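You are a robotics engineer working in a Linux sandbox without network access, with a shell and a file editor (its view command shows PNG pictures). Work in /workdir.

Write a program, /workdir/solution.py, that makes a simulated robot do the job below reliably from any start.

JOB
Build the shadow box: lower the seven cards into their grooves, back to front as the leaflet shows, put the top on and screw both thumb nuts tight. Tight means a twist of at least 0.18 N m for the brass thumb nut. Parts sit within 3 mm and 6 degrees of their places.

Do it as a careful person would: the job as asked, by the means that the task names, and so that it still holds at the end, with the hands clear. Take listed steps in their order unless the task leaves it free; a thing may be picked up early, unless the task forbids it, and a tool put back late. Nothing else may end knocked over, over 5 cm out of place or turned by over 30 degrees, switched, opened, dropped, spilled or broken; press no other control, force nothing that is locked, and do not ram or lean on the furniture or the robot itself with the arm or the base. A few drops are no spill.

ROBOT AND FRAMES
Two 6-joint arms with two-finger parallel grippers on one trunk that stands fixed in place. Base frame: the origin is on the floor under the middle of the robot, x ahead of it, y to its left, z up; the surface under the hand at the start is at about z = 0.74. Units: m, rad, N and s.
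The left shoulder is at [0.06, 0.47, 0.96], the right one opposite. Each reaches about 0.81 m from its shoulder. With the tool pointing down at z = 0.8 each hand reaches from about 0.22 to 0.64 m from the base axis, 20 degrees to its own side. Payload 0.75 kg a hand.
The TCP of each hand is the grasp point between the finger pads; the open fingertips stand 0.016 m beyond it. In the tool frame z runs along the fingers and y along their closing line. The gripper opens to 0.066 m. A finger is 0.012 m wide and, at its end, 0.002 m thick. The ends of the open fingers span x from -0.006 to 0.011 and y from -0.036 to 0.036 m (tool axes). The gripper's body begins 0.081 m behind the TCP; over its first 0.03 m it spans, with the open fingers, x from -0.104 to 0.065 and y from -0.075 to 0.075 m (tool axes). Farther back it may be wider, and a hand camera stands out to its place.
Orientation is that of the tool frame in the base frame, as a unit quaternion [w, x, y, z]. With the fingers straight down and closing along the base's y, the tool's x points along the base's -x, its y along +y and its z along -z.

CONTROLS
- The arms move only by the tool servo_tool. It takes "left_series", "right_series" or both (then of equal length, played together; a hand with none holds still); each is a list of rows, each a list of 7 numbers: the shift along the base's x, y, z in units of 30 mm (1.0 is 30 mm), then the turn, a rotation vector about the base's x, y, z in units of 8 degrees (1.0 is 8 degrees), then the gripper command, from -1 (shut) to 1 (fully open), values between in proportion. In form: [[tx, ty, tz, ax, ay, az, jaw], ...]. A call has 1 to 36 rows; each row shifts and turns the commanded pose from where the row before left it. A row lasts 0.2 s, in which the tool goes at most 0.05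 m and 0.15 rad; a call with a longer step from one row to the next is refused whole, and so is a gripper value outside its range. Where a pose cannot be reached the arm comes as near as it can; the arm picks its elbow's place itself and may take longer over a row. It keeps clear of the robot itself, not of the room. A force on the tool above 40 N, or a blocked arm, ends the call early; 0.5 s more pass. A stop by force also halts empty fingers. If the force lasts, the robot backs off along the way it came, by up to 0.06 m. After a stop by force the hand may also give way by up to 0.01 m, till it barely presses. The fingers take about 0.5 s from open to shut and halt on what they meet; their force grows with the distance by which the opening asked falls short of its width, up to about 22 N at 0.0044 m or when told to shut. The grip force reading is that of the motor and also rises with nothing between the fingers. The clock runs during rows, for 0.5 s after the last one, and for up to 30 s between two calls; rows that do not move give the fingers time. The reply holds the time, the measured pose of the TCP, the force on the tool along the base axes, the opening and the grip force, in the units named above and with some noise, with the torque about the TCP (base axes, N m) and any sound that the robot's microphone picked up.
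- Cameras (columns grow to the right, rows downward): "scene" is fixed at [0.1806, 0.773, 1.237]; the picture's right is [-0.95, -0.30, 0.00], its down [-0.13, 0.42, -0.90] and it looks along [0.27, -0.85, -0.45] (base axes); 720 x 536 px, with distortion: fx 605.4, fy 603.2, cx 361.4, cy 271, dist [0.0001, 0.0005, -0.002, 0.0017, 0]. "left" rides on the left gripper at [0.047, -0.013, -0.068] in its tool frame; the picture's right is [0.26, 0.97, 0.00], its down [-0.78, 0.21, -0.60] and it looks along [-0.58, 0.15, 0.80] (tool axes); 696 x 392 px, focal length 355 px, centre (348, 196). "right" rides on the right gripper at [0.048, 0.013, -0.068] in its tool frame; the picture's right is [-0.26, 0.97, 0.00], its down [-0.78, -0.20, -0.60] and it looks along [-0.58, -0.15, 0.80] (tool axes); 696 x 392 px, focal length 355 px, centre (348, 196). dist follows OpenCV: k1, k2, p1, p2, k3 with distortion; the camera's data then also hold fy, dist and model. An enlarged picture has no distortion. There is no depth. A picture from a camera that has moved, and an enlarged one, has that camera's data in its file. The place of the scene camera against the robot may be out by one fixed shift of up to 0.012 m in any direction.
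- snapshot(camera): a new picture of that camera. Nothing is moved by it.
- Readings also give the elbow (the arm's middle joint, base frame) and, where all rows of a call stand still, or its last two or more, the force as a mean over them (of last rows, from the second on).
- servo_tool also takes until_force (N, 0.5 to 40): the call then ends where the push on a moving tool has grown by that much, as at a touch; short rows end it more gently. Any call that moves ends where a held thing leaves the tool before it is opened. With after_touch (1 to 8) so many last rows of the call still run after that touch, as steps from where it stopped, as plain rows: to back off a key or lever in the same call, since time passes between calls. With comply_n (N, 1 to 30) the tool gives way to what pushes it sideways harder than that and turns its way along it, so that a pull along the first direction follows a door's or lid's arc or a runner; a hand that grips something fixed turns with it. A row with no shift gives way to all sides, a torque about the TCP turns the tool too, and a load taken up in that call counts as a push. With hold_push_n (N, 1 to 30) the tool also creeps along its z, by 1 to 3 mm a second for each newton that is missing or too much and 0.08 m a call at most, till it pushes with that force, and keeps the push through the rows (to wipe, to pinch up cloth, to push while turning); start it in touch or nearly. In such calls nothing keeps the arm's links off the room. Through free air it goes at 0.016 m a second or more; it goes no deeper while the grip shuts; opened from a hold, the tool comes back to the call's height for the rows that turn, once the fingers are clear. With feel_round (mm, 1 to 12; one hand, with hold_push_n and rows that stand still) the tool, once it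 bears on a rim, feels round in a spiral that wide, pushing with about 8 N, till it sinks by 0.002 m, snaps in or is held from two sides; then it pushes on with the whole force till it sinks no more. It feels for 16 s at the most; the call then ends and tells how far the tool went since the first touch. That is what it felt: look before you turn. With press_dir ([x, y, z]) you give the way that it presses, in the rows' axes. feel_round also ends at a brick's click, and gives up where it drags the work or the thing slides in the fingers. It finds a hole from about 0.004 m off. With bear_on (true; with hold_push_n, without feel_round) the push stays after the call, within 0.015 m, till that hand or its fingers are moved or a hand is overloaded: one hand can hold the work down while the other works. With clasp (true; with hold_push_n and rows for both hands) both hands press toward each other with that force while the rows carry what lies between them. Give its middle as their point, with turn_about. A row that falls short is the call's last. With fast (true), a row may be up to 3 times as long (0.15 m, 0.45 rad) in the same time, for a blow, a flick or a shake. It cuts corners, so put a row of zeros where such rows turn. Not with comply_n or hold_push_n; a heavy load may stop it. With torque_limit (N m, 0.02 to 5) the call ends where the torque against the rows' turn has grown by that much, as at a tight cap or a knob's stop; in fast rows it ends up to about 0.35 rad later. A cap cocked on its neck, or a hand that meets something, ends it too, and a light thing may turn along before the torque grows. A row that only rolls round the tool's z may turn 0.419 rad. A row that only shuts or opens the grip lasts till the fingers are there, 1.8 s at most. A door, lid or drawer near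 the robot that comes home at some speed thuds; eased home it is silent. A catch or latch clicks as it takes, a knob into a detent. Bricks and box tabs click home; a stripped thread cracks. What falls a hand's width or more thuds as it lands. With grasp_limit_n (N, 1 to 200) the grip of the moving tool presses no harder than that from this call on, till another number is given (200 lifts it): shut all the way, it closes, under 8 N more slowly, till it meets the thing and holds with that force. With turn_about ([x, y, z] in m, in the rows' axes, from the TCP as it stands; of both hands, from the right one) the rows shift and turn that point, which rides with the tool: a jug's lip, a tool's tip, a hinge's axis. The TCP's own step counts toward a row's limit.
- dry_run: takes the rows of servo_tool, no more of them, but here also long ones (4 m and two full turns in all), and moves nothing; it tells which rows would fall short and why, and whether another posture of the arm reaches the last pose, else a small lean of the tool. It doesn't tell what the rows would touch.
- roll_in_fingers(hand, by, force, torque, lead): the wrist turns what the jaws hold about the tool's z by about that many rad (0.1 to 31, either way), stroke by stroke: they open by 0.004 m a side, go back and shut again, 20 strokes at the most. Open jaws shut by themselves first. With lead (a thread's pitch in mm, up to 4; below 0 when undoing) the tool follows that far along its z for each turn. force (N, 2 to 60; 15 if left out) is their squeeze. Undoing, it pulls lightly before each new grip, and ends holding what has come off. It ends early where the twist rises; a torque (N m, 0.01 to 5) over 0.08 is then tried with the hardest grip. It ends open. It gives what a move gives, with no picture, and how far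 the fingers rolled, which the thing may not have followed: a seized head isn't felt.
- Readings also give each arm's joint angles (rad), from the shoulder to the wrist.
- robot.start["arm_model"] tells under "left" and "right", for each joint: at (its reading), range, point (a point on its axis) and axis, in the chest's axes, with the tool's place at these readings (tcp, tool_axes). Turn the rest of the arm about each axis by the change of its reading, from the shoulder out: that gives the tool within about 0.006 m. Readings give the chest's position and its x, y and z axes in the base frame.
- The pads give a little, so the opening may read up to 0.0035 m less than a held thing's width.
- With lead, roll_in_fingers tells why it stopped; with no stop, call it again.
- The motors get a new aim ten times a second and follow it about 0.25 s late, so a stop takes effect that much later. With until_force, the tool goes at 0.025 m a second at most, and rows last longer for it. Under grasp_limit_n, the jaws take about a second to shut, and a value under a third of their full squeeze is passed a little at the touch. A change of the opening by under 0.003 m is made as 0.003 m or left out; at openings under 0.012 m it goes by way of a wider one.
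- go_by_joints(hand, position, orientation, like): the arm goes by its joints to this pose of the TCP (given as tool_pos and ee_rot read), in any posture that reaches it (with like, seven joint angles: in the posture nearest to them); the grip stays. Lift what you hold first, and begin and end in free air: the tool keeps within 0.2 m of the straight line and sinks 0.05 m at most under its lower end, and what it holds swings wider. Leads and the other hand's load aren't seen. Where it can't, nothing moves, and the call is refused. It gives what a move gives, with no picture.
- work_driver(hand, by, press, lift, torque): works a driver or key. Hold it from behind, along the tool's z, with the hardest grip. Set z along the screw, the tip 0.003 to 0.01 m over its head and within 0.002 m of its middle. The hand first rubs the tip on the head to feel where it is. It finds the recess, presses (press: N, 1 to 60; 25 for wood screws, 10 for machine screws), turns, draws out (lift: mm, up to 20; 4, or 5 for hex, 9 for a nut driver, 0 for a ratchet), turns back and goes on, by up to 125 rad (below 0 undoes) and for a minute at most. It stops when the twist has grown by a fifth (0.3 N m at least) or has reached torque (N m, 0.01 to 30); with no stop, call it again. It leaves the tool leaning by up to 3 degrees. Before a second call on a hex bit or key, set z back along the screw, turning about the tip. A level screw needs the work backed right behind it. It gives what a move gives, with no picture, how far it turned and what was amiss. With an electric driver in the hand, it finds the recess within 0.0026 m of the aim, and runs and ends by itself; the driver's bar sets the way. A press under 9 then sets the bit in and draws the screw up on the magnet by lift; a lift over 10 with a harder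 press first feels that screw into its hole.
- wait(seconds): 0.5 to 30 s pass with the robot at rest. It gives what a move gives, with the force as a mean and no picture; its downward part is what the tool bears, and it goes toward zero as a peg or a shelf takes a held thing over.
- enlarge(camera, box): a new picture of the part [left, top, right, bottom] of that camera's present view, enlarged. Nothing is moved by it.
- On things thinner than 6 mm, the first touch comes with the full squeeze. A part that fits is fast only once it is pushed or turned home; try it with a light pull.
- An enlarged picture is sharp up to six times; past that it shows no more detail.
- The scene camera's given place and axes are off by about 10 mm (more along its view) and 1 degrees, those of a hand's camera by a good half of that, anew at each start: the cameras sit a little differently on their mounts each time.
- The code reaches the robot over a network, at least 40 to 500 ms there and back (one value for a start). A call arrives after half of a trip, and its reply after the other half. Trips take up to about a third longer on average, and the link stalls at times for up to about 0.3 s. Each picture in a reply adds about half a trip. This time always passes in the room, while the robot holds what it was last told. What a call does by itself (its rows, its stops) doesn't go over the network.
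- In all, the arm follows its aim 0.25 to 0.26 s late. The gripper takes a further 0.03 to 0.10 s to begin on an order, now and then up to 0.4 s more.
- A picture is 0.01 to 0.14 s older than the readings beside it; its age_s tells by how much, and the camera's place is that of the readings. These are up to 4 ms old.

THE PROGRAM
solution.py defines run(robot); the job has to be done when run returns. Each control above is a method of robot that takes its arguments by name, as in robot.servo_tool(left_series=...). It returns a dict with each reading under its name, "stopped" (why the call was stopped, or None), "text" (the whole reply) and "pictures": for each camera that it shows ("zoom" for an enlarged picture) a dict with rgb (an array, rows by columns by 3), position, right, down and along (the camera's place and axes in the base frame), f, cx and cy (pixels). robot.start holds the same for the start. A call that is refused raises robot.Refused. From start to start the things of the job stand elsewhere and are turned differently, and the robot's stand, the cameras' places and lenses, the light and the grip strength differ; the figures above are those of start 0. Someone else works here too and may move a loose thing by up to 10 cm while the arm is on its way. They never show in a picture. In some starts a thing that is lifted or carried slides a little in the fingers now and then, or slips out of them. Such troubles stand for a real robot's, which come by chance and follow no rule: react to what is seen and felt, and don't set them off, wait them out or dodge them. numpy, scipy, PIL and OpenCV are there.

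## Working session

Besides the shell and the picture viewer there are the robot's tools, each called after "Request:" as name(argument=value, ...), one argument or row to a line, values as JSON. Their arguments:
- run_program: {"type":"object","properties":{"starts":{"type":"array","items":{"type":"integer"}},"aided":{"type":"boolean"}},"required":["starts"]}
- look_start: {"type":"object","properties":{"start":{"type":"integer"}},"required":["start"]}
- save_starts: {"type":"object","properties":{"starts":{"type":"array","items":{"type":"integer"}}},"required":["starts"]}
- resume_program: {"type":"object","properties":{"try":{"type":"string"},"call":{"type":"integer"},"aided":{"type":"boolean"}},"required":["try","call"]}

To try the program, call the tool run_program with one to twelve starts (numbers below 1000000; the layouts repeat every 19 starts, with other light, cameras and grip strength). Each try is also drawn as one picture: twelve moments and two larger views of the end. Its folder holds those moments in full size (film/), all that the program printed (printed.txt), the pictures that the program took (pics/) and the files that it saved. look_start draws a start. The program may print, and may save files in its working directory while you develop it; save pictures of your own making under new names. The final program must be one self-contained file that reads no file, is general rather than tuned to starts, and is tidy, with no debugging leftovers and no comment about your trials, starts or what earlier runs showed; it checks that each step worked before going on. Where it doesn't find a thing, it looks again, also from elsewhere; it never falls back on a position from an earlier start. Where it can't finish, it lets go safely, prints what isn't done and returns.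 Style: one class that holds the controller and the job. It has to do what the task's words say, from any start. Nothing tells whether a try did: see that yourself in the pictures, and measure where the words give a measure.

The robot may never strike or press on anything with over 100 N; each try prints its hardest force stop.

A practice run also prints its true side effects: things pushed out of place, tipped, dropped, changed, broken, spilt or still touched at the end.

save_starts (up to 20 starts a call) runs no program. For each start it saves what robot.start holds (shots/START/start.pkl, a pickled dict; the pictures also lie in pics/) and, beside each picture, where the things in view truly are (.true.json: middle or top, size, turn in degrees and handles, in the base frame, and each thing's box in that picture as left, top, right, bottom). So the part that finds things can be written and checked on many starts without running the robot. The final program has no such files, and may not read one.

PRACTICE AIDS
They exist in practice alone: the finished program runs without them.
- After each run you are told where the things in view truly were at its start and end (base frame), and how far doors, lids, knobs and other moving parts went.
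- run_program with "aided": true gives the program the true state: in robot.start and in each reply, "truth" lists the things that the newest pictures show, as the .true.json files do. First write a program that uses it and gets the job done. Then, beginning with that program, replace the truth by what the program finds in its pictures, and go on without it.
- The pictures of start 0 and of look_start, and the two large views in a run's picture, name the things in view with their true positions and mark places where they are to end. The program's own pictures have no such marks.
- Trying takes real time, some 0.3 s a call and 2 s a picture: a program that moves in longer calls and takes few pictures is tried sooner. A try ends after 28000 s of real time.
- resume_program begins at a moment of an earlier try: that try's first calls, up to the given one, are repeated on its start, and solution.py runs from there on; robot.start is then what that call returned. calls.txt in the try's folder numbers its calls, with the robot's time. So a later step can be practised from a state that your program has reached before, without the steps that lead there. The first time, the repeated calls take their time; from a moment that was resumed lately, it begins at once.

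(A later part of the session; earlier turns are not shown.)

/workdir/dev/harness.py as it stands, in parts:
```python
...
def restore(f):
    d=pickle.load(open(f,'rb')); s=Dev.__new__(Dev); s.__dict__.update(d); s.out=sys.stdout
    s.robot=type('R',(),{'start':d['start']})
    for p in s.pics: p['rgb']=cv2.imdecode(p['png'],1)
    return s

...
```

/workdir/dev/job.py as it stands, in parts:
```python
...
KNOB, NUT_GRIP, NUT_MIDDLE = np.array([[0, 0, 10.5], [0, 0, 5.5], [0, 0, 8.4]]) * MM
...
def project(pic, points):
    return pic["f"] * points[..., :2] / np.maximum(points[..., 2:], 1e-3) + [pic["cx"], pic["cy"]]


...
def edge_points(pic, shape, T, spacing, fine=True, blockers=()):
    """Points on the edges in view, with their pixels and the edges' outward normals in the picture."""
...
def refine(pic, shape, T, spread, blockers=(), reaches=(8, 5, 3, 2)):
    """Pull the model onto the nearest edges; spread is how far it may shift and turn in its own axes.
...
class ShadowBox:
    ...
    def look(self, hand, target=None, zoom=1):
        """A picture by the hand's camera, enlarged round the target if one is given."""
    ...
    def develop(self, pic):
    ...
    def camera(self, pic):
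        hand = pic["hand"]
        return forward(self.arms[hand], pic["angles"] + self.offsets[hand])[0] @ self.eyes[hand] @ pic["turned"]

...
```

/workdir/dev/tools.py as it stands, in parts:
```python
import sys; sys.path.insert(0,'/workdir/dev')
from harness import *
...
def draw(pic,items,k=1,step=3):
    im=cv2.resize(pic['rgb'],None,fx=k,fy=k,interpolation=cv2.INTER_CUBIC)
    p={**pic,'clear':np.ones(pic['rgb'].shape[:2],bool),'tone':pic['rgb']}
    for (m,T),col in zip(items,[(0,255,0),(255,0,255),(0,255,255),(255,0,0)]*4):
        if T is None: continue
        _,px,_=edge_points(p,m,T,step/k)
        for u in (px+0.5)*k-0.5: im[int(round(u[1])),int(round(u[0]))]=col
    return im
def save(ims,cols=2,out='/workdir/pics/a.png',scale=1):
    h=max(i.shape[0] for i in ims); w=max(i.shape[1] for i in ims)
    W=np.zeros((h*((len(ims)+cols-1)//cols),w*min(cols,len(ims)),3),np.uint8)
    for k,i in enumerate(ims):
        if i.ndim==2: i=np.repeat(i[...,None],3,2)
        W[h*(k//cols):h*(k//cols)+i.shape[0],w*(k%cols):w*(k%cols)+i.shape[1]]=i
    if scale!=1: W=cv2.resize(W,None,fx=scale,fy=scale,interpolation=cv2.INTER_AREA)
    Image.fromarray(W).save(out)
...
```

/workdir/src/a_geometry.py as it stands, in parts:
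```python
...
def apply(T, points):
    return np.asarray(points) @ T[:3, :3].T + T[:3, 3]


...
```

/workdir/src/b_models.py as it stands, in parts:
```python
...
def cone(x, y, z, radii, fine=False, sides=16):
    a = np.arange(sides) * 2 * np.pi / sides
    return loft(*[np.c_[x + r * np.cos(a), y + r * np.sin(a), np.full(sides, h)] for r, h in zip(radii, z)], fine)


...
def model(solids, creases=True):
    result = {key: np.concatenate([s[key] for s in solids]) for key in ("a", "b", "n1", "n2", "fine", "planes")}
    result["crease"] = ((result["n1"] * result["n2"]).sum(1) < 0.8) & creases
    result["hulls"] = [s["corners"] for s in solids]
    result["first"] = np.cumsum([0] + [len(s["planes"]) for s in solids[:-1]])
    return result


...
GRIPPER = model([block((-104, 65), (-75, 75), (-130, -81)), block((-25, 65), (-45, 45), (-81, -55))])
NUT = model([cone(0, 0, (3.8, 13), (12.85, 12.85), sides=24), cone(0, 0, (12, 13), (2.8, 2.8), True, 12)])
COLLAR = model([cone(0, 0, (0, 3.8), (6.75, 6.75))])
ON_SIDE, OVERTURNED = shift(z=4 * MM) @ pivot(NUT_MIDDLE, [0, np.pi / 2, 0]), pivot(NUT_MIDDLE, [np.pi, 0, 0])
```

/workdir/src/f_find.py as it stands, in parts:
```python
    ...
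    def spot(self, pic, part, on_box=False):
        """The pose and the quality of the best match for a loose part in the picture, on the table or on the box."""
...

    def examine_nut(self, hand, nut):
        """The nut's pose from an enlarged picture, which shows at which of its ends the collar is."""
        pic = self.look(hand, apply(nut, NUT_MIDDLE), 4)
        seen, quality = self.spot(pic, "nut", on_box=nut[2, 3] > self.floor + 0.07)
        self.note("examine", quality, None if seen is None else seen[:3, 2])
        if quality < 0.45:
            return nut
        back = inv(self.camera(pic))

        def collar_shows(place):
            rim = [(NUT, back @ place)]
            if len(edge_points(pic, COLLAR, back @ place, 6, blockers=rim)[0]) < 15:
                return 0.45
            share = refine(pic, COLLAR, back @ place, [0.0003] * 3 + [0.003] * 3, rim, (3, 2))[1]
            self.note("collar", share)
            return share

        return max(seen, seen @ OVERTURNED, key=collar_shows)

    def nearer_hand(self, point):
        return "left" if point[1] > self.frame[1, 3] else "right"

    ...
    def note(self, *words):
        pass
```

```bash
cd /workdir && for s in 0 2; do echo == $s; sed -n '/STEP overturn/,$p' runs/044_start$s/log.txt | head -75 | cut -c1-190; done
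```

```text
== 0
 21  39.8 STEP overturn
 22  43.6   mv right [ 374. -334.  971.] [5. 7. 6.] err [-0.1  1.8  0.3] 0.3deg st 0.410 F [-3.6, -0.5, -2.6] op 0.0661
 23  43.6 find nut 0.906 [ 547.03 -351.94  744.41   -0.      0.     -0.  ]
 24  46.0   mv right [ 433. -352.  971.] [5. 7. 6.] err [-1.1  0.1 -2. ] 0.3deg st 0.455 F [-6.4, -1.1, -4.4] op 0.0661
 25  46.0 find nut 0.877 [ 487.05 -332.08  744.49   -0.     -0.     -0.  ]
 26  48.7   mv left [380. 278. 970.] [-5. -7.  6.] err [-0.9 -0.4  2.4] 0.5deg st 0.432 F [-5.0, 2.8, -3.7] op 0.0661
 27  48.7 find nut 0.217 [601.6  120.72 756.67   3.94  89.48  -3.94]
 28  50.9   mv right [ 379. -362.  971.] [5. 7. 6.] err [ 1.6 -0.6  3.2] 0.5deg st 0.407 F [6.6, 1.0, 2.3] op 0.0661
 29  50.9 find nut 0.851 [ 486.95 -332.52  744.43   -0.      0.      0.  ]
 30  50.9 examine 0.787 [-0.  0.  1.]
 30  50.9 collar 0.0
 30  50.9 RESULT [-0.  0.  1.] [ 487.   -331.88  753.44] TRUTH [([0.495, -0.331, 0.751], 0, 154.0)]
 30  50.9 tip -30 45 [-45.    23.33  23.33] [ 30.    23.45 -40.62]
 31  55.9   mv left [401. 105. 955.] [-65. -26.  -7.] err [-0.1  2.  -8.1] 1.4deg st 0.455 F [-2.4, 2.0, -2.6] op 0.0661
 32  60.0   mv right [ 512. -357.  801.] [-45.  23.  23.] err [-5.7 -1.5 -5.6] 1.1deg st 0.530 F [1.0, 0.0, -0.3] op 0.0661
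 33  60.0 nut 0.813 [ 0.22  0.51 -1.39  0.23 -0.67 -0.  ] [ 9.31  5.51 44.62] in frame [  -3.75 -290.85   18.64]
 34  62.0   mv right [ 495. -340.  785.] [-45.  23.  23.] err [ 0.7 -0.1 -1. ] 0.2deg st 0.514 F [6.1, 1.4, -2.0] op 0.042
 35  63.5   mv right [ 495. -340.  765.] [-45.  23.  23.] err [-1.5 -0.2  1.5] 0.2deg st 0.515 F [-10.5, -1.4, 0.1] op 0.042
 36  64.9   mv right [ 495. -340.  765.] [-45.  23.  23.] err [-1.1  1.  -1.9] 0.5deg st 0.515 F [-0.6, -0.4, 0.0] op 0.042
 37  66.3   mv right [ 495. -340.  765.] [-45.  23.  23.] err [ 1.5 -0.2 -0. ] 0.5deg st 0.515 F [10.7, 0.6, -2.5] op 0.042
 38  67.9 grip 0.023 21.9
 39  69.7   mv right [ 496. -341.  790.] [-45.  23.  23.] err [ 1.3 -0.1 -0.7] 0.2deg st 0.514 F [2.6, -0.1, -1.0] op 0.0234
 40  76.9   mv right [ 480. -336.  803.] [ 30.  23. -41.] err [ 1.4 -0.6  7.3] 1.5deg st 0.301 F [2.9, -0.1, 0.6] op 0.0234
 41  78.5   mv right [ 480. -336.  793.] [ 30.  23. -41.] err [-1.6  1.8 -1.8] 0.6deg st 0.302 F [1.8, 0.4, -0.4] op 0.0234
 42  79.8   mv right [ 480. -336.  793.] [ 30.  23. -41.] err [-1.2 -0.2 -2.5] 0.3deg st 0.302 F [-3.2, -1.1, -2.2] op 0.0234
 43  81.2   mv right [ 480. -336.  793.] [ 30.  23. -41.] err [-0.1 -0.6 -1.8] 0.3deg st 0.302 F [2.0, 0.8, -3.0] op 0.0234
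 44  83.2   mv right [ 480. -336.  773.] [ 30.  23. -41.] err [1.6 1.5 4. ] 0.7deg st 0.304 F [1.7, 0.6, -1.2] op 0.0234
 46  86.1   mv right [ 482. -335.  827.] [ 30.  24. -41.] err [2.5 0.8 2.3] 0.6deg st 0.300 F [3.7, 0.7, -2.4] op 0.0423
 47  90.3   mv right [ 373. -332.  972.] [5. 7. 6.] err [1.7 0.3 2.1] 0.8deg st 0.410 F [2.1, 0.1, 0.3] op 0.0661
 48  90.3 find nut 0.603 [ 496.62 -326.05  755.62  110.04   29.14 -110.04]
 49  90.3 examine 0.622 [-0.87 -0.49  0.  ]
 49  90.3 collar 0.086
 49  90.3 RESULT [-0.87 -0.49  0.  ] [ 489.14 -329.88  755.35] TRUTH [([0.498, -0.328, 0.757], 90, -60.0)]
 49  90.3 TROUBLE overturn the hand has no room to set it upright
 49  90.3 STEP overturn
 52  95.6   mv left [402. 105. 999.] [-65. -26.  -6.] err [ 0.8 -1.  -1.1] 0.1deg st 0.476 F [-1.8, -0.5, -1.4] op 0.0661
 55  99.3   mv right [ 375. -332. 1024.] [5. 6. 6.] err [ 1.  -0.1  1.5] 0.3deg st 0.442 F [-3.5, -1.8, -3.1] op 0.0661
 56 100.9   mv left [401. 105. 955.] [-65. -26.  -7.] err [-1.5  2.9 -1.6] 0.6deg st 0.455 F [-1.5, 1.8, -1.2] op 0.0661
 57 100.9 frame 0.802 [ 0.14  0.1   0.4  -0.17 -0.02  0.01]
 58 105.4   mv left [ 333.   35. 1071.] [-5. -7.  6.] err [ 3.3 -5.6 -4. ] 2.3deg st 0.591 F [8.6, -11.6, 8.1] op 0.0661
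 59 105.4 find nut 0 None
 60 107.4   mv right [ 383. -326.  982.] [5. 7. 6.] err [ 0.2  0.4 -2.3] 0.3deg st 0.425 F [5.1, 1.0, 2.0] op 0.0661
 61 107.4 find nut 0.424 [ 496.06 -325.63  756.65  109.92   29.31 -109.92]
 62 109.3   mv right [ 382. -326.  983.] [5. 7. 6.] err [ 0.4 -0.3  1.6] 0.6deg st 0.425 F [-1.6, -0.4, -1.9] op 0.0661
 63 109.3 find nut 0.437 [ 497.33 -325.93  755.27  110.52   28.47 -110.51]
 64 113.1   mv left [380. 278. 970.] [-5. -7.  6.] err [-1.7  3.3 12.6] 1.7deg st 0.432 F [3.4, -1.7, 1.5] op 0.0661
 65 113.1 find nut 0 None
 66 115.1   mv right [ 379. -362.  971.] [5. 7. 6.] err [-0.6  0.5  0.4] 0.3deg st 0.407 F [1.8, 0.2, 1.9] op 0.0661
 67 115.1 find nut 0.64 [ 496.38 -325.5   755.61  110.15   28.98 -110.14]
 68 115.1 examine 0.653 [-0.87 -0.5   0.  ]
 68 115.1 collar 0.108
 68 115.1 RESULT [-0.87 -0.5   0.  ] [ 488.59 -329.81  756.59] TRUTH [([0.498, -0.328, 0.757], 90, -60.0)]
 68 115.1 TROUBLE overturn the hand has no room to set it upright
 68 115.1 STEP overturn
 71 120.2   mv left [ 378.  282. 1032.] [-5. -9.  5.] err [ 0.8  0.  -0. ] 0.4deg st 0.459 F [4.7, -2.5, 3.4] op 0.0661
 74 123.9   mv right [ 378. -361. 1021.] [5. 7. 6.] err [ 0.9 -0.3 -0.4] 0.1deg st 0.435 F [3.8, 1.3, 2.6] op 0.0661
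 75 127.5   mv left [402. 105. 955.] [-65. -26.  -7.] err [-2.5  0.5 -7.2] 1.4deg st 0.455 F [-4.4, 3.1, -3.1] op 0.0661
 76 127.5 frame 0.811 [-0.21 -0.2  -0.5   0.01  0.03 -0.  ]
 77 131.7   mv left [ 333.   35. 1071.] [-5. -7.  6.] err [ 3.1 -4.2 -0.4] 1.9deg st 0.591 F [3.8, -4.9, 2.1] op 0.0661
 78 131.7 find nut 0 None
 79 133.7   mv right [ 382. -326.  983.] [5. 7. 6.] err [-0.3 -0.4 -2.1] 0.3deg st 0.425 F [3.2, 0.7, 1.1] op 0.0661
 80 133.7 find nut 0.417 [ 496.42 -326.06  755.6   109.73   29.57 -109.73]
 81 135.7   mv right [ 383. -326.  982.] [5. 7. 6.] err [-0.7  0.5 -0.3] 0.2deg st 0.425 F [4.2, 1.6, 1.7] op 0.0661
 82 135.7 find nut 0.413 [ 496.57 -325.88  755.61  109.9    29.34 -109.9 ]
 83 139.4   mv left [380. 278. 970.] [-5. -7.  6.] err [-2.1  2.6  7.2] 1.1deg st 0.432 F [5.3, -3.1, 3.1] op 0.0661
 84 139.4 find nut 0 None
 85 141.3   mv right [ 379. -362.  971.] [5. 7. 6.] err [0.4 0.  2.3] 0.5deg st 0.407 F [1.1, 0.9, 0.7] op 0.0661
 86 141.3 find nut 0.666 [ 496.28 -326.35  756.6   110.91   27.91 -110.89]
 87 141.3 examine 0.674 [-0.87 -0.49  0.  ]
 87 141.3 collar 0.099
 87 141.3 RESULT [-0.87 -0.49  0.  ] [ 488.47 -329.75  756.5 ] TRUTH [([0.498, -0.328, 0.757], 90, -60.0)]
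 87 141.3 TROUBLE overturn the hand has no room to set it upright
 87 141.3 STEP overturn
 90 146.4   mv left [ 378.  281. 1027.] [-5. -8.  6.] err [0.7 0.5 0.6] 0.3deg st 0.458 F [3.9, -1.7, 2.1] op 0.0661
 93 150.1   mv right [ 379. -362. 1024.] [5. 7. 6.] err [ 0.1  0.3 -1.3] 0.4deg st 0.435 F [2.5, 0.9, 0.7] op 0.0661
== 2
 21  34.5 STEP overturn
 22  38.6   mv right [ 438. -301.  970.] [5. 7. 6.] err [-0.9 -1.2 -1.5] 0.6deg st 0.471 F [-2.0, -0.6, -1.6] op 0.066
 23  38.6 find nut 0.73 [ 551.15 -302.24  743.3     0.      0.      0.  ]
 24  38.6 examine 0.799 [0. 0. 1.]
 24  38.6 collar 0.0
 24  38.6 RESULT [0. 0. 1.] [ 551.86 -301.88  751.6 ] TRUTH [([0.555, -0.3, 0.751], 0, 90.0)]
 24  38.6 tip -30 45 [-60.    28.58  16.5 ] [ 15.    12.14 -45.3 ]
 25  42.5   mv left [406. 156. 954.] [-65. -26.  -7.] err [-0.8 -0.  -2.4] 1.4deg st 0.430 F [-0.1, -1.0, -2.0] op 0.066
 26  46.9   mv right [ 570. -333.  799.] [-60.  29.  17.] err [-4.  -0.4 -7.3] 1.7deg st 0.566 F [-10.7, -0.9, 0.0] op 0.066
 27  46.9 nut 0.812 [-0.84  0.26 -1.32  0.85 -1.17 -0.  ] [12.64  3.49 44.16] in frame [  54.46 -311.29   17.77]
 28  48.4   mv right [ 556. -312.  783.] [-60.  29.  17.] err [0.3 1.  0.5] 0.2deg st 0.555 F [1.8, 0.3, -0.6] op 0.042
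 29  49.8   mv right [ 556. -312.  763.] [-60.  29.  17.] err [-0.5 -1.1  1.5] 0.3deg st 0.555 F [2.8, 0.8, -1.7] op 0.042
 30  51.0   mv right [ 556. -312.  763.] [-60.  29.  17.] err [-1.4 -0.5  0.6] 0.3deg st 0.555 F [-3.4, 0.5, -0.4] op 0.042
 31  52.2   mv right [ 556. -312.  763.] [-60.  29.  17.] err [ 0.6  0.  -2. ] 0.2deg st 0.555 F [9.4, 1.1, -1.9] op 0.042
 32  53.4   mv right [ 556. -312.  763.] [-60.  29.  17.] err [-0.6  0.3  0.4] 0.1deg st 0.555 F [7.7, 0.4, -1.9] op 0.042
 33  54.4 grip 0.024 33.2
 34  56.0   mv right [ 556. -311.  788.] [-60.  29.  17.] err [-1.2 -0.1 -1. ] 0.6deg st 0.554 F [-3.3, -0.6, -0.6] op 0.0237
 35  63.0   mv right [ 543. -304.  801.] [ 15.  12. -45.] err [-0.9 -2.3  1.6] 3.8deg st 0.366 F [0.7, -1.0, 0.1] op 0.0237
 36  64.4   mv right [ 543. -304.  791.] [ 15.  12. -45.] err [-0.1  0.4 -0.6] 0.0deg st 0.367 F [0.9, -1.7, 1.5] op 0.0237
 37  66.2   mv right [ 543. -304.  771.] [ 15.  12. -45.] err [-0.6 -0.2 -2.3] 0.2deg st 0.369 F [-1.8, -2.1, -2.1] op 0.0233
 39  68.8   mv right [ 542. -303.  819.] [ 16.  13. -45.] err [-0.7 -1.4 -4. ] 0.6deg st 0.365 F [3.3, 0.6, -3.3] op 0.0423
 40  71.1   mv right [ 438. -302.  970.] [5. 7. 6.] err [ 77.7  -0.8 -39.1] 38.6deg st 0.471 F [-0.3, 0.5, -6.5] op 0.066
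 41  71.1 find nut 0 None
 42  74.9   mv left [385. 330. 969.] [-5. -7.  6.] err [ 0.2 -1.2  3.6] 1.2deg st 0.419 F [0.6, 0.0, -0.3] op 0.066
 43  74.9 find nut 0 None
 44  76.0   mv right [ 383. -311.  970.] [5. 7. 6.] err [113.1  11.3 -22.4] 34.7deg st 0.423 F [0.4, -0.8, -6.9] op 0.066
 45  76.0 find nut 0 None
 46  78.4   mv left [385. 170. 969.] [-5. -7.  6.] err [ 0.6  1.7 -5.3] 1.0deg st 0.488 F [0.6, -0.5, -0.4] op 0.066
 47  78.4 find nut 0 None
 48  79.7   mv right [ 383. -151.  970.] [5. 7. 6.] err [ 70.9 -89.   -6.8] 23.4deg st 0.498 F [-7.9, -6.0, -2.1] op 0.066
 49  79.7 find nut 0.722 [ 543.74 -304.69  753.85  -11.4    89.     11.4 ]
 50  80.9   mv right [ 430. -305.  981.] [5. 7. 6.] err [ 19.4  60.6 -15.9] 21.3deg st 0.468 F [-8.2, -3.9, -2.4] op 0.066
 51  80.9 find nut 0.716 [ 542.84 -304.15  753.87  -11.47   88.99   11.47]
 52  80.9 examine 0.588 [-0.97 -0.25 -0.  ]
 52  80.9 collar 0.034
 52  80.9 RESULT [-0.97 -0.25 -0.  ] [ 551.75 -301.86  754.28] TRUTH [([0.556, -0.3, 0.757], 90, 105.0)]
 52  80.9 tip 0 45 [14.48  0.    0.  ] [ 15.    11.65 -43.47]
 53  85.1   mv left [406. 156. 954.] [-65. -26.  -7.] err [-0.4 -1.6  2.1] 1.3deg st 0.430 F [3.0, -2.2, 0.5] op 0.066
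 54  86.1   mv right [ 555. -301.  814.] [14.  0.  0.] err [-72.6  40.2 125.8] 11.4deg st 0.526 F [-10.7, -6.1, -3.1] op 0.066
 55  86.1 nut 0.767 [ 4.69 -1.46  0.64  0.03  0.34 -0.  ] [-19.47 -51.29 197.2 ] in frame [  48.05 -314.38    6.05]
 56  87.8   mv right [ 556. -302.  784.] [14.  0.  0.] err [-37.2  17.   69.8] 5.7deg st 0.525 F [-11.6, -4.3, 1.7] op 0.042
 57  89.2   mv right [ 556. -302.  784.] [14.  0.  0.] err [-18.    7.5  17.9] 3.8deg st 0.525 F [-13.1, -5.6, 0.8] op 0.042
 58  90.0   mv right [ 556. -302.  784.] [14.  0.  0.] err [-14.6   5.2   8.1] 3.8deg st 0.525 F [-13.9, -4.4, 1.6] op 0.042
 59  90.8   mv right [ 556. -302.  784.] [14.  0.  0.] err [-13.    2.5   1.1] 3.7deg st 0.525 F [-14.5, -3.5, 2.1] op 0.042
 60  91.6   mv right [ 556. -302.  784.] [14.  0.  0.] err [-6.8 -1.4 -4.3] 3.6deg st 0.525 F [-13.0, -5.3, 1.8] op 0.042
 61  92.6   mv right [ 556. -302.  764.] [14.  0.  0.] err [-6.4 -3.3 -3.3] 3.9deg st 0.524 F [-12.4, -4.1, 3.7] op 0.042
 62  93.4   mv right [ 556. -302.  764.] [14.  0.  0.] err [-5.  -3.1 -3.6] 3.9deg st 0.524 F [-12.6, -4.4, 3.2] op 0.042
 63  94.2   mv right [ 556. -302.  764.] [14.  0.  0.] err [-0.8 -2.  -1.5] 3.6deg st 0.524 F [-6.3, -1.7, 1.1] op 0.042
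 64  95.0   mv right [ 556. -302.  764.] [14.  0.  0.] err [ 0.8 -1.7 -1. ] 3.7deg st 0.524 F [-6.0, -1.9, -1.5] op 0.042
 65  95.8   mv right [ 556. -302.  764.] [14.  0.  0.] err [ 3.2 -0.6 -0.9] 3.8deg st 0.524 F [10.2, 3.3, -5.4] op 0.042
 66  96.8 grip 0.023 33.3
 67  98.4   mv right [ 560. -303.  788.] [15. -3. -2.] err [2.8 0.7 7.4] 0.8deg st 0.525 F [3.4, 1.7, -1.3] op 0.0231
 68  99.8   mv right [ 545. -305.  792.] [ 15.  12. -43.] err [ 20.4   5.9 102. ] 43.3deg st 0.373 F [-0.3, -0.2, -6.5] op 0.0231
 69 102.5   mv right [ 545. -305.  782.] [ 15.  12. -43.] err [ 2.  -0.4 34.4] 5.7deg st 0.374 F [-0.3, 0.8, 1.3] op 0.0231
 70 103.4   mv right [ 545. -305.  782.] [ 15.  12. -43.] err [ 0.9  0.6 30.5] 5.7deg st 0.374 F [0.2, 0.7, 1.1] op 0.0231
 70 103.4 TROUBLE overturn something is in the hand's way
 70 103.4 STEP overturn
 73 106.6   mv left [ 405.  155. 1005.] [-65. -26.  -6.] err [ 0.4 -0.7  0.4] 0.3deg st 0.454 F [-0.4, -0.9, 0.1] op 0.066
 74 108.1   mv right [ 546. -305.  842.] [ 15.  10. -38.] err [ -4.9  -0.7 -12.5] 1.5deg st 0.389 F [2.6, 1.1, -1.5] op 0.0231
 75 110.7   mv right [ 560. -303.  793.] [15. -3. -2.] err [ -4.2  -0.2 177.1] 15.3deg st 0.525 F [-11.3, -4.8, -3.5] op 0.0231
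 76 114.3   mv right [ 560. -303.  783.] [15. -3. -2.] err [-4.9 -0.2 -9.1] 1.2deg st 0.524 F [-0.5, 0.6, -0.7] op 0.0231
 77 115.5   mv right [ 560. -303.  783.] [15. -3. -2.] err [ 1.7  1.7 -2.1] 0.3deg st 0.524 F [10.8, 4.6, -2.2] op 0.0231
 78 116.7   mv right [ 560. -303.  783.] [15. -3. -2.] err [-0.4  0.9  1.8] 0.2deg st 0.524 F [8.2, 3.3, -1.8] op 0.0231
 79 117.5   mv right [ 560. -303.  783.] [15. -3. -2.] err [-0.4  0.9  1.8] 0.2deg st 0.524 F [7.0, 2.9, -1.4] op 0.0231
 80 119.0   mv right [ 560. -303.  763.] [15. -3. -2.] err [-2.7 -0.4  0.2] 0.2deg st 0.524 F [4.3, 2.6, -1.6] op 0.0231
 83 122.4   mv right [ 557. -304.  814.] [15. -3. -2.] err [-0.5 -0.2  0.4] 0.5deg st 0.524 F [4.8, 2.2, -0.8] op 0.0432
 84 123.8   mv left [406. 156. 954.] [-65. -26.  -7.] err [-0.6  2.9 -2.3] 0.5deg st 0.430 F [-0.9, 0.9, -1.5] op 0.066
 85 123.8 frame 0.795 [ 0.32 -0.16 -0.2  -0.02  0.07  0.  ]
 86 127.7   mv left [ 356.   51. 1070.] [-5. -7.  6.] err [ 4.4 -3.8 -0.4] 2.2deg st 0.592 F [-7.7, 11.1, -7.0] op 0.066
 87 127.7 find nut 0 None
 88 129.3   mv right [ 446. -300.  981.] [5. 7. 6.] err [112.5  -2.  -90.1] 16.4deg st 0.484 F [-1.6, -0.8, -5.4] op 0.066
 89 129.3 find nut 0.397 [ 540.6  -310.32  753.92  -11.62   88.99   11.62]
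 90 130.9   mv right [ 426. -310.  981.] [5. 7. 6.] err [112.2   8.4 -38.8] 15.6deg st 0.464 F [15.5, 6.4, -0.2] op 0.066
 91 130.9 find nut 0.501 [ 541.77 -310.13  753.34  -11.58   88.99   11.58]
 92 130.9 examine 0.557 [-0.97 -0.25  0.  ]
```

```bash
cd /workdir && cat > t.py <<'E'
import sys; sys.path.insert(0,'dev')
from tools import *
s=restore('runs/044_start2/log.pkl')
for h,q0,qg,q1 in s.moves:
    if h=='right': print(h,q0,qg,q1)
print(s.start['arm_model']['right']['range'])
E
python3 t.py | sed -n '6,26p;$p'; sed -n '38,42p' runs/044_start2/calls.txt | cut -c1-400;  sed -n '/STEP overturn/,$p' runs/044_start1/log.txt | head -40 | cut -c1-190
```

```text
right [ 0.59  0.36  1.67  0.47  0.86 -0.99] [0.7  0.09 1.7  0.09 1.23 0.39] [0.71 0.11 1.7  0.07 1.24 0.4 ]
right [0.71 0.11 1.7  0.07 1.24 0.4 ] [0.35 0.24 1.56 0.15 1.38 0.19] [0.35 0.25 1.56 0.15 1.38 0.19]
right [0.35 0.25 1.56 0.15 1.38 0.19] [0.08 1.   0.93 0.51 1.48 0.96] [0.09 1.   0.94 0.49 1.47 0.98]
right [0.09 1.   0.94 0.49 1.47 0.98] [0.12 0.98 1.02 0.53 1.39 0.96] [0.12 0.98 1.03 0.53 1.39 0.96]
right [0.12 0.98 1.03 0.53 1.39 0.96] [0.12 1.02 1.02 0.53 1.36 0.94] [0.12 1.01 1.03 0.53 1.36 0.93]
right [0.12 1.01 1.03 0.53 1.36 0.93] [0.12 1.02 1.02 0.53 1.36 0.94] [0.12 1.01 1.03 0.53 1.36 0.94]
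right [0.12 1.01 1.03 0.53 1.36 0.94] [0.12 1.02 1.02 0.53 1.36 0.94] [0.12 1.02 1.02 0.53 1.36 0.94]
right [0.12 1.02 1.02 0.53 1.36 0.94] [0.12 1.02 1.02 0.53 1.36 0.94] [0.12 1.02 1.02 0.53 1.36 0.94]
right [0.12 1.01 1.02 0.53 1.36 0.94] [0.12 0.97 1.03 0.53 1.4  0.96] [0.12 0.97 1.02 0.52 1.41 0.97]
right [0.12 0.97 1.02 0.52 1.41 0.97] [ 0.36  0.52  2.04  0.28 -0.27 -0.26] [ 0.34  0.51  2.02  0.08 -0.18 -0.1 ]
right [ 0.34  0.51  2.02  0.08 -0.18 -0.1 ] [ 0.36  0.55  2.04  0.25 -0.3  -0.23] [ 0.36  0.56  2.04  0.25 -0.3  -0.23]
right [ 0.36  0.56  2.04  0.25 -0.3  -0.23] [ 0.36  0.61  2.03  0.22 -0.34 -0.19] [ 0.37  0.62  2.03  0.22 -0.35 -0.19]
right [ 0.36  0.62  2.03  0.19 -0.35 -0.17] [ 0.36  0.47  2.04  0.31 -0.22 -0.3 ] [ 0.36  0.48  2.04  0.33 -0.23 -0.31]
right [ 0.36  0.48  2.04  0.33 -0.23 -0.31] [ 0.35  0.24  1.56  3.29 -1.42 -2.96] [ 0.37  0.18  1.89  3.06 -0.51 -2.97]
right [ 0.37  0.18  1.89  3.06 -0.52 -2.97] [ 0.38  0.07  1.79  3.29 -1.35 -2.94] [ 0.4   0.13  1.87  3.06 -0.65 -2.93]
right [ 0.4   0.13  1.87  3.06 -0.65 -2.93] [ 0.71  0.34  1.41  3.3  -1.41 -2.59] [ 0.56  0.17  1.71  3.06 -0.97 -2.74]
right [ 0.56  0.17  1.71  3.06 -0.97 -2.74] [ 0.35  0.21  1.57  3.29 -1.44 -2.95] [ 0.56  0.17  1.7   3.06 -1.03 -2.74]
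right [ 0.56  0.17  1.7   3.06 -1.03 -2.74] [ 0.33  0.76  1.23  3.14 -1.17 -3.11] [ 0.49  0.32  1.55  3.06 -1.13 -2.83]
right [ 0.49  0.32  1.55  3.06 -1.13 -2.83] [ 0.33  0.81  1.25  3.14 -1.11 -3.11] [ 0.41  0.56  1.45  3.06 -1.08 -2.96]
right [ 0.41  0.56  1.45  3.06 -1.08 -2.96] [ 0.33  0.81  1.25  3.14 -1.11 -3.11] [ 0.38  0.72  1.35  3.06 -1.07 -3.01]
right [ 0.38  0.72  1.35  3.06 -1.07 -3.01] [ 0.33  0.81  1.25  3.14 -1.11 -3.11] [ 0.38  0.75  1.33  3.06 -1.08 -3.02]
[[-3.05433, 3.05433], [-1.81514, 1.22173], [0.0, 0.0], [0.03491, 3.10669], [-3.05433, 3.05433], [-1.8326, 2.19911], [-3.05433, 3.05433]]
38 67.2 s servo_tool
39 68.8 s servo_tool
40 71.1 s servo_tool
41 71.2 s snapshot
42 74.9 s servo_tool
 21  42.2 STEP overturn
 22  47.2   mv right [ 498. -302.  970.] [5. 7. 6.] err [-1.7  0.7 -3.1] 0.6deg st 0.523 F [-1.3, -0.4, -0.7] op 0.066
 23  47.2 find nut 0.781 [ 609.43 -302.27  742.79   -0.      0.     -0.  ]
 24  47.2 examine 0.822 [-0.  0.  1.]
 24  47.2 collar 0.0
 24  47.2 RESULT [-0.  0.  1.] [ 610.03 -302.14  751.47] TRUTH [([0.605, -0.3, 0.751], 0, 90.0)]
 24  47.2 tip -30 45 [-90.  33.  -0.] [ 15.    12.14 -45.3 ]
 25  52.1   mv left [464. 157. 953.] [-65. -26.  -7.] err [-1.3  1.  -4.6] 1.2deg st 0.473 F [-3.1, 0.6, -2.6] op 0.066
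 26  57.8   mv right [ 610. -338.  799.] [-90.  33.  -0.] err [-5.7 -1.1 -5.5] 2.4deg st 0.550 F [2.6, 0.2, -1.7] op 0.066
 27  57.8 nut 0.779 [-0.34  1.56  0.96 19.17 -2.01  0.22] [12.07  6.47 47.87] in frame [  54.91 -312.37   15.89]
 28  60.1   mv right [ 609. -312.  781.] [-90.  33.  -0.] err [ 0.5  0.9 -0.4] 0.3deg st 0.552 F [-10.8, -1.0, -0.1] op 0.042
 29  61.7   mv right [ 609. -312.  761.] [-90.  33.  -0.] err [0.3 0.2 0.5] 0.3deg st 0.552 F [10.3, 0.8, -2.0] op 0.042
 30  63.0 grip 0.025 32.7
 31  64.8   mv right [ 609. -312.  786.] [-90.  33.  -0.] err [-0.5  0.1 -0.1] 0.4deg st 0.550 F [2.1, 0.6, -1.5] op 0.025
 32  72.4   mv right [ 602. -303.  799.] [ 15.  12. -45.] err [ 7.9 -0.9 36.4] 2.0deg st 0.422 F [-1.2, 1.5, 3.7] op 0.0245
 33  73.4   mv right [ 602. -303.  789.] [ 15.  12. -45.] err [ 6.4  0.5 39.6] 2.3deg st 0.423 F [2.1, 2.1, 3.0] op 0.0245
 33  73.4 TROUBLE overturn something is in the hand's way
 33  73.4 STEP overturn
 36  77.3   mv left [ 464.  158. 1001.] [-65. -26.  -7.] err [-0.6 -0.1 -3.9] 0.2deg st 0.494 F [-3.8, 3.6, -2.5] op 0.066
 37  79.1   mv right [ 607. -302.  856.] [ 17.  14. -44.] err [ 4.3  0.4 -1.9] 2.1deg st 0.429 F [5.3, 2.1, -1.6] op 0.0245
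 38  87.3   mv right [ 609. -312.  791.] [-90.  33.  -0.] err [-4.  -1.5 -3.3] 2.8deg st 0.550 F [-6.8, -0.8, -0.9] op 0.0245
 39  88.7   mv right [ 609. -312.  781.] [-90.  33.  -0.] err [-0.3  1.2  0.6] 0.1deg st 0.551 F [6.6, 0.2, -1.5] op 0.0245
 40  90.1   mv right [ 609. -312.  781.] [-90.  33.  -0.] err [0.5 0.3 1.7] 0.3deg st 0.551 F [1.7, 0.6, -1.3] op 0.0245
 41  91.5   mv right [ 609. -312.  781.] [-90.  33.  -0.] err [-0.5 -0.1 -1.5] 0.3deg st 0.551 F [-10.7, -0.5, -0.6] op 0.0245
 42  93.0   mv right [ 609. -312.  781.] [-90.  33.  -0.] err [ 0.2 -0.1 -0.5] 0.2deg st 0.551 F [4.4, -0.7, -1.5] op 0.0245
 43  94.8   mv right [ 609. -312.  761.] [-90.  33.  -0.] err [-1.   0.1  0.9] 0.3deg st 0.551 F [-5.5, -1.1, -0.5] op 0.0245
 46  99.3   mv right [ 608. -312.  812.] [-90.  33.  -0.] err [ 1.1  0.5 -0.6] 0.2deg st 0.550 F [12.3, -0.1, -1.4] op 0.0445
 47 101.0   mv left [464. 157. 953.] [-65. -26.  -7.] err [0.3 0.7 0.3] 0.2deg st 0.473 F [5.7, -2.9, 1.7] op 0.066
 48 101.0 frame 0.798 [ 0.23 -0.07  0.08 -0.02 -0.    0.01]
 49 105.5   mv left [ 385.   78. 1070.] [-5. -7.  6.] err [ 1.8 -3.9 -3.7] 2.2deg st 0.591 F [10.0, -10.8, 6.4] op 0.066
 50 105.5 find nut 0 None
 51 111.7   mv right [ 496. -302.  970.] [5. 7. 6.] err [5.2 1.1 8.2] 2.5deg st 0.522 F [-1.9, 0.1, -1.2] op 0.0655
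 52 111.7 find nut 0.694 [ 610.43 -301.49  742.81   -0.      0.     -0.  ]
 53 111.7 examine 0.806 [0. 0. 1.]
 53 111.7 collar 0.0
 53 111.7 RESULT [0. 0. 1.] [ 609.62 -301.18  750.84] TRUTH [([0.604, -0.3, 0.751], 0, 98.0)]
 53 111.7 tip -30 45 [-90.  33.  -0.] [ 15.    12.14 -45.3 ]
 54 117.0   mv left [464. 157. 953.] [-65. -26.  -7.] err [-1.1  3.8  3.4] 1.8deg st 0.473 F [8.6, -4.6, 2.3] op 0.066
 55 122.6   mv right [ 610. -337.  799.] [-90.  33.  -0.] err [-4.1 -1.6 -8.7] 2.5deg st 0.550 F [7.5, -0.3, -1.3] op 0.0655
 56 122.6 nut 0.778 [-1.12  0.66 -1.31  0.64 -0.58 -0.  ] [16.09  3.82 43.97] in frame [  53.42 -310.46   17.37]
```

```bash
cd /workdir && cat > dev/shownut.py <<'E'
import sys; sys.path.insert(0,'/workdir/dev')
from tools import *
ims=[]
for d in sys.argv[2:]:
    s=restore('runs/%s/log.pkl'%d); last=None; n=0
    for p in s.pics:
        if 'result' in p:
            r=p['result']
            if last is not None and np.abs(r-last).max()<0.1: continue
            last=r; T=inv(s.camera(p))@r; c=project(p,apply(T,NUT_MIDDLE)).astype(int)
            im=draw(p,[(NUT,T),(COLLAR,T)],step=5) if sys.argv[1]=='1' else p['rgb']
            im=np.pad(im,((100,100),(100,100),(0,0)))[c[1]+10:c[1]+190,c[0]+10:c[0]+190].copy()
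            cv2.putText(im,'%s %d'%(d[9:],p['call']),(2,12),0,.4,(255,0,0)); ims.append(im)
save(ims,7)
E
python3 dev/shownut.py 1 044_start{0,1,2,3}; grep -h -A0 -E "collar|RESULT" runs/044_start{1,3}/log.txt | cut -c1-150 | head -30
```

```text
 24  47.2 collar 0.0
 24  47.2 RESULT [-0.  0.  1.] [ 610.03 -302.14  751.47] TRUTH [([0.605, -0.3, 0.751], 0, 90.0)]
--
 53 111.7 collar 0.0
 53 111.7 RESULT [0. 0. 1.] [ 609.62 -301.18  750.84] TRUTH [([0.604, -0.3, 0.751], 0, 98.0)]
--
 85 175.0 collar 0.059
 85 175.0 RESULT [-0.97 -0.25  0.  ] [ 606.2  -300.48  754.68] TRUTH [([0.603, -0.298, 0.757], 90, -75.0)]
--
104 213.5 collar 0.38
104 213.5 RESULT [-0.  0.  1.] [ 599.66 -304.87  750.56] TRUTH [([0.596, -0.303, 0.751], 180, 8.0)]
--
136 276.3 collar 0.4
136 276.3 RESULT [-0.97 -0.23  0.  ] [ 600.21 -307.51  754.44] TRUTH [([0.593, -0.306, 0.757], 90, 104.0)]
--
156 316.6 collar 0.0
156 316.6 RESULT [0. 0. 1.] [ 589.61 -309.37  751.15] TRUTH [([0.585, -0.308, 0.751], 0, 128.0)]
--
185 380.2 collar 0.0
185 380.2 RESULT [0. 0. 1.] [ 589.19 -309.82  751.36] TRUTH [([0.584, -0.308, 0.751], 0, 128.0)]
--
219 445.4 collar 0.104
219 445.4 RESULT [-0.97 -0.25  0.  ] [ 585.47 -310.73  754.83] TRUTH [([0.582, -0.308, 0.757], 90, -76.0)]
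--
271 526.8 collar 0.361
271 526.8 RESULT [-0.  0.  1.] [ 574.07 -312.77  750.28] TRUTH [([0.57, -0.311, 0.751], 180, -8.0)]
--
290 571.3 collar 0.328
290 571.3 RESULT [-0.97 -0.26  0.  ] [ 577.7  -312.27  754.57] TRUTH [([0.57, -0.311, 0.757], 90, 105.0)]
--
```

View /workdir/pics/a.png

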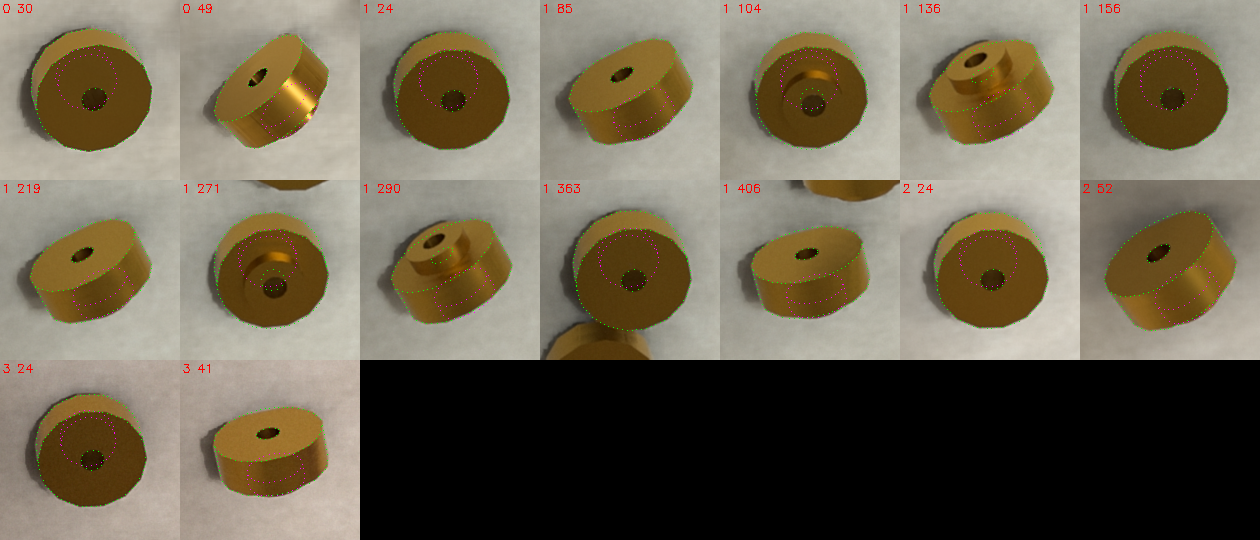

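```bash
cd /workdir && python3 - <<'E'
def sub(f,a,b):
    s=open(f).read(); assert s.count(a)==1,(f,a,s.count(a)); open(f,'w').write(s.replace(a,b))
def between(f,a,b,new):
    s=open(f).read(); i=s.index(a); j=s.index(b,i); open(f,'w').write(s[:i]+new+s[j:])
between('src/b_models.py','NUT = model(','ON_SIDE,','''NUT = model([cone(0, 0, (3.8, 13), (12.85, 12.85), sides=24), cone(0, 0, (0, 3.8), (6.75, 6.75), True)]
            + [cone(0, 0, (z, z + 1), (2.8, 2.8), True, 12) for z in (0, 12)])
''')
between('src/f_find.py','    def examine_nut','    def nearer_hand','''    def examine_nut(self, hand, nut):
        """The nut's pose from an enlarged picture, which shows at which of its ends the collar is."""
        pic = self.look(hand, apply(nut, NUT_MIDDLE), 4)
        seen, quality = self.spot(pic, "nut", on_box=nut[2, 3] > self.floor + 0.07)
        self.note("examine", quality, None if seen is None else seen[:3, 2])
        if quality < 0.35:
            return nut

        def evidence(place):
            T, share, _ = refine(pic, NUT, inv(self.camera(pic)) @ place, [0.001] * 3 + [0.003] * 3, reaches=(3, 2))
            self.note("evidence", share, (share - 0.25) * len(edge_points(pic, NUT, T, 6)[0]))
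            return (share - 0.25) * len(edge_points(pic, NUT, T, 6)[0])

        return max(seen, seen @ OVERTURNED, key=evidence)

''')
E
python3 dev/build.py; cat > dev/exam.py <<'E'
import sys; sys.path.insert(0,'/workdir/dev')
from tools import *
for d in sys.argv[1:]:
    s=restore('runs/%s/log.pkl'%d)
    for p in s.pics:
        if 'result' in p:
            notes=[]; s.note=lambda *a:notes.append(a); s.frame=p['frame']
            s.look=lambda *a,**k:s.develop(dict(p))
            r=s.examine_nut(p['hand'],p['guess'])
            t=[t for t in p['truth'] or [] if 'nut' in t['name']]
            t=sorted(t,key=lambda t:norm(np.array(t['centre'])-r[:3,3]))[:1]
            ev=[n[2] for n in notes if n[0]=='evidence']
            print(d,p['call'],'q %.2f'%notes[0][1],r[:3,2],'margin %.1f'%(ev[0]-ev[1]) if ev else None,[(x['tilt'],x['yaw']) for x in t])
E
python3 dev/exam.py 044_start{0,1,2,3}
```

```text
044_start0 30 q 0.79 [-0.  0.  1.] margin 21.5 [(0, 154.0)]
044_start0 49 q 0.56 [-0.87 -0.49  0.  ] margin 16.5 [(90, -60.0)]
044_start0 68 q 0.61 [-0.87 -0.5   0.  ] margin 20.0 [(90, -60.0)]
044_start0 87 q 0.62 [-0.87 -0.49  0.  ] margin 20.0 [(90, -60.0)]
044_start0 102 q 0.59 [-0.87 -0.49  0.  ] margin 17.4 [(90, -60.0)]
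044_start0 115 q 0.43 [-0.87 -0.49  0.  ] margin 18.7 [(90, -60.0)]
044_start1 24 q 0.82 [-0.  0.  1.] margin 21.2 [(0, 90.0)]
044_start1 53 q 0.81 [0. 0. 1.] margin 21.9 [(0, 98.0)]
044_start1 85 q 0.59 [-0.97 -0.25  0.  ] margin 21.1 [(90, -75.0)]
044_start1 104 q 0.48 [ 0. -0. -1.] margin -0.9 [(180, 8.0)]
044_start1 136 q 0.45 [ 0.97  0.24 -0.  ] margin 8.5 [(90, 104.0)]
044_start1 156 q 0.79 [0. 0. 1.] margin 21.2 [(0, 128.0)]
044_start1 185 q 0.81 [0. 0. 1.] margin 21.7 [(0, 128.0)]
044_start1 219 q 0.61 [-0.97 -0.25  0.  ] margin 19.8 [(90, -76.0)]
044_start1 271 q 0.66 [-0.  0.  1.] margin 20.9 [(0, 90.0)]
044_start1 290 q 0.46 [ 0.97  0.26 -0.  ] margin -5.4 [(90, 105.0)]
044_start1 327 q 0.49 [ 0.97  0.25 -0.  ] margin 10.9 [(90, 105.0)]
044_start1 363 q 0.80 [-0.  0.  1.] margin 20.9 [(0, 90.0)]
044_start1 383 q 0.80 [0. 0. 1.] margin 23.4 [(0, 135.0)]
044_start1 406 q 0.59 [-1.   -0.01 -0.  ] margin 19.9 [(90, -89.0)]
044_start2 24 q 0.80 [0. 0. 1.] margin 21.6 [(0, 90.0)]
044_start2 52 q 0.55 [-0.97 -0.25 -0.  ] margin 23.5 [(90, 105.0)]
044_start2 92 q 0.50 [-0.97 -0.25  0.  ] margin 18.7 [(90, 105.0)]
044_start2 130 q 0.48 [-0.97 -0.25 -0.  ] margin 23.3 [(90, 105.0)]
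044_start2 155 q 0.50 [-0.97 -0.25  0.  ] margin 22.0 [(90, 105.0)]
044_start2 192 q 0.15 [-0.97 -0.25  0.  ] None [(90, 104.0)]
044_start3 24 q 0.80 [-0.  0.  1.] margin 20.8 [(0, 90.0)]
044_start3 41 q 0.58 [-1.    0.03  0.  ] margin 16.3 [(90, 88.0)]
044_start3 54 q 0.55 [-1.    0.03  0.  ] margin 16.3 [(90, 88.0)]
044_start3 67 q 0.56 [-1.    0.03  0.  ] margin 16.8 [(90, 88.0)]
044_start3 80 q 0.56 [-1.    0.03  0.  ] margin 17.8 [(90, 88.0)]
044_start3 93 q 0.57 [-1.    0.03  0.  ] margin 17.3 [(90, 88.0)]
```

```bash
cd /workdir && cat > t.py <<'E'
import sys; sys.path.insert(0,'dev')
from tools import *
s=restore('runs/044_start1/log.pkl'); ims=[]
def M(r,h,hole=2.8,R=12.85): return model([cone(0, 0, (3.8, 13), (R,R), sides=24), cone(0, 0, (3.8-h, 3.8), (r, r), True)]+[cone(0, 0, (z, z + 1), (hole,hole), True, 12) for z in (3.8-h, 12)])
for p in s.pics:
    if 'result' in p and p['call'] in (104,136,271,290):
        p=s.develop(p); T0=inv(s.camera(p))@p['result']@OVERTURNED
        res=[]
        for r in (6,6.25,6.5,6.75,7,7.25):
            for h in (3.4,3.8,4.2,4.6,5):
                T,q,_=refine(p,M(r,h),T0,[.003]*3+[.03]*3,reaches=(5,3,2)); res.append((round(q,3),r,h))
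        print(sorted(res)[::-1][:6])
        T,q,_=refine(p,NUT,T0,[.003]*3+[.03]*3,reaches=(5,3,2)); c=project(p,apply(T,NUT_MIDDLE)).astype(int)*2
        ims.append(draw(p,[(NUT,T)],k=2,step=6)[c[1]-160:c[1]+160,c[0]-160:c[0]+160])
save(ims,4)
E
python3 t.py
```

```text
[(np.float64(0.686), 7, 4.2), (np.float64(0.671), 7, 3.8), (np.float64(0.661), 7.25, 4.2), (np.float64(0.655), 7, 4.6), (np.float64(0.645), 7.25, 3.8), (np.float64(0.634), 7.25, 4.6)]
[(np.float64(0.679), 7.25, 4.2), (np.float64(0.653), 7, 4.2), (np.float64(0.637), 7.25, 3.8), (np.float64(0.615), 7, 3.8), (np.float64(0.526), 6.75, 4.2), (np.float64(0.51), 6.75, 3.8)]
[(np.float64(0.678), 7, 4.2), (np.float64(0.663), 7.25, 4.2), (np.float64(0.662), 7, 3.8), (np.float64(0.645), 7.25, 3.8), (np.float64(0.637), 7, 4.6), (np.float64(0.623), 7.25, 4.6)]
[(np.float64(0.695), 7.25, 4.2), (np.float64(0.656), 7, 4.2), (np.float64(0.646), 7.25, 3.8), (np.float64(0.628), 7, 3.8), (np.float64(0.524), 6.75, 4.2), (np.float64(0.519), 7, 5)]
```

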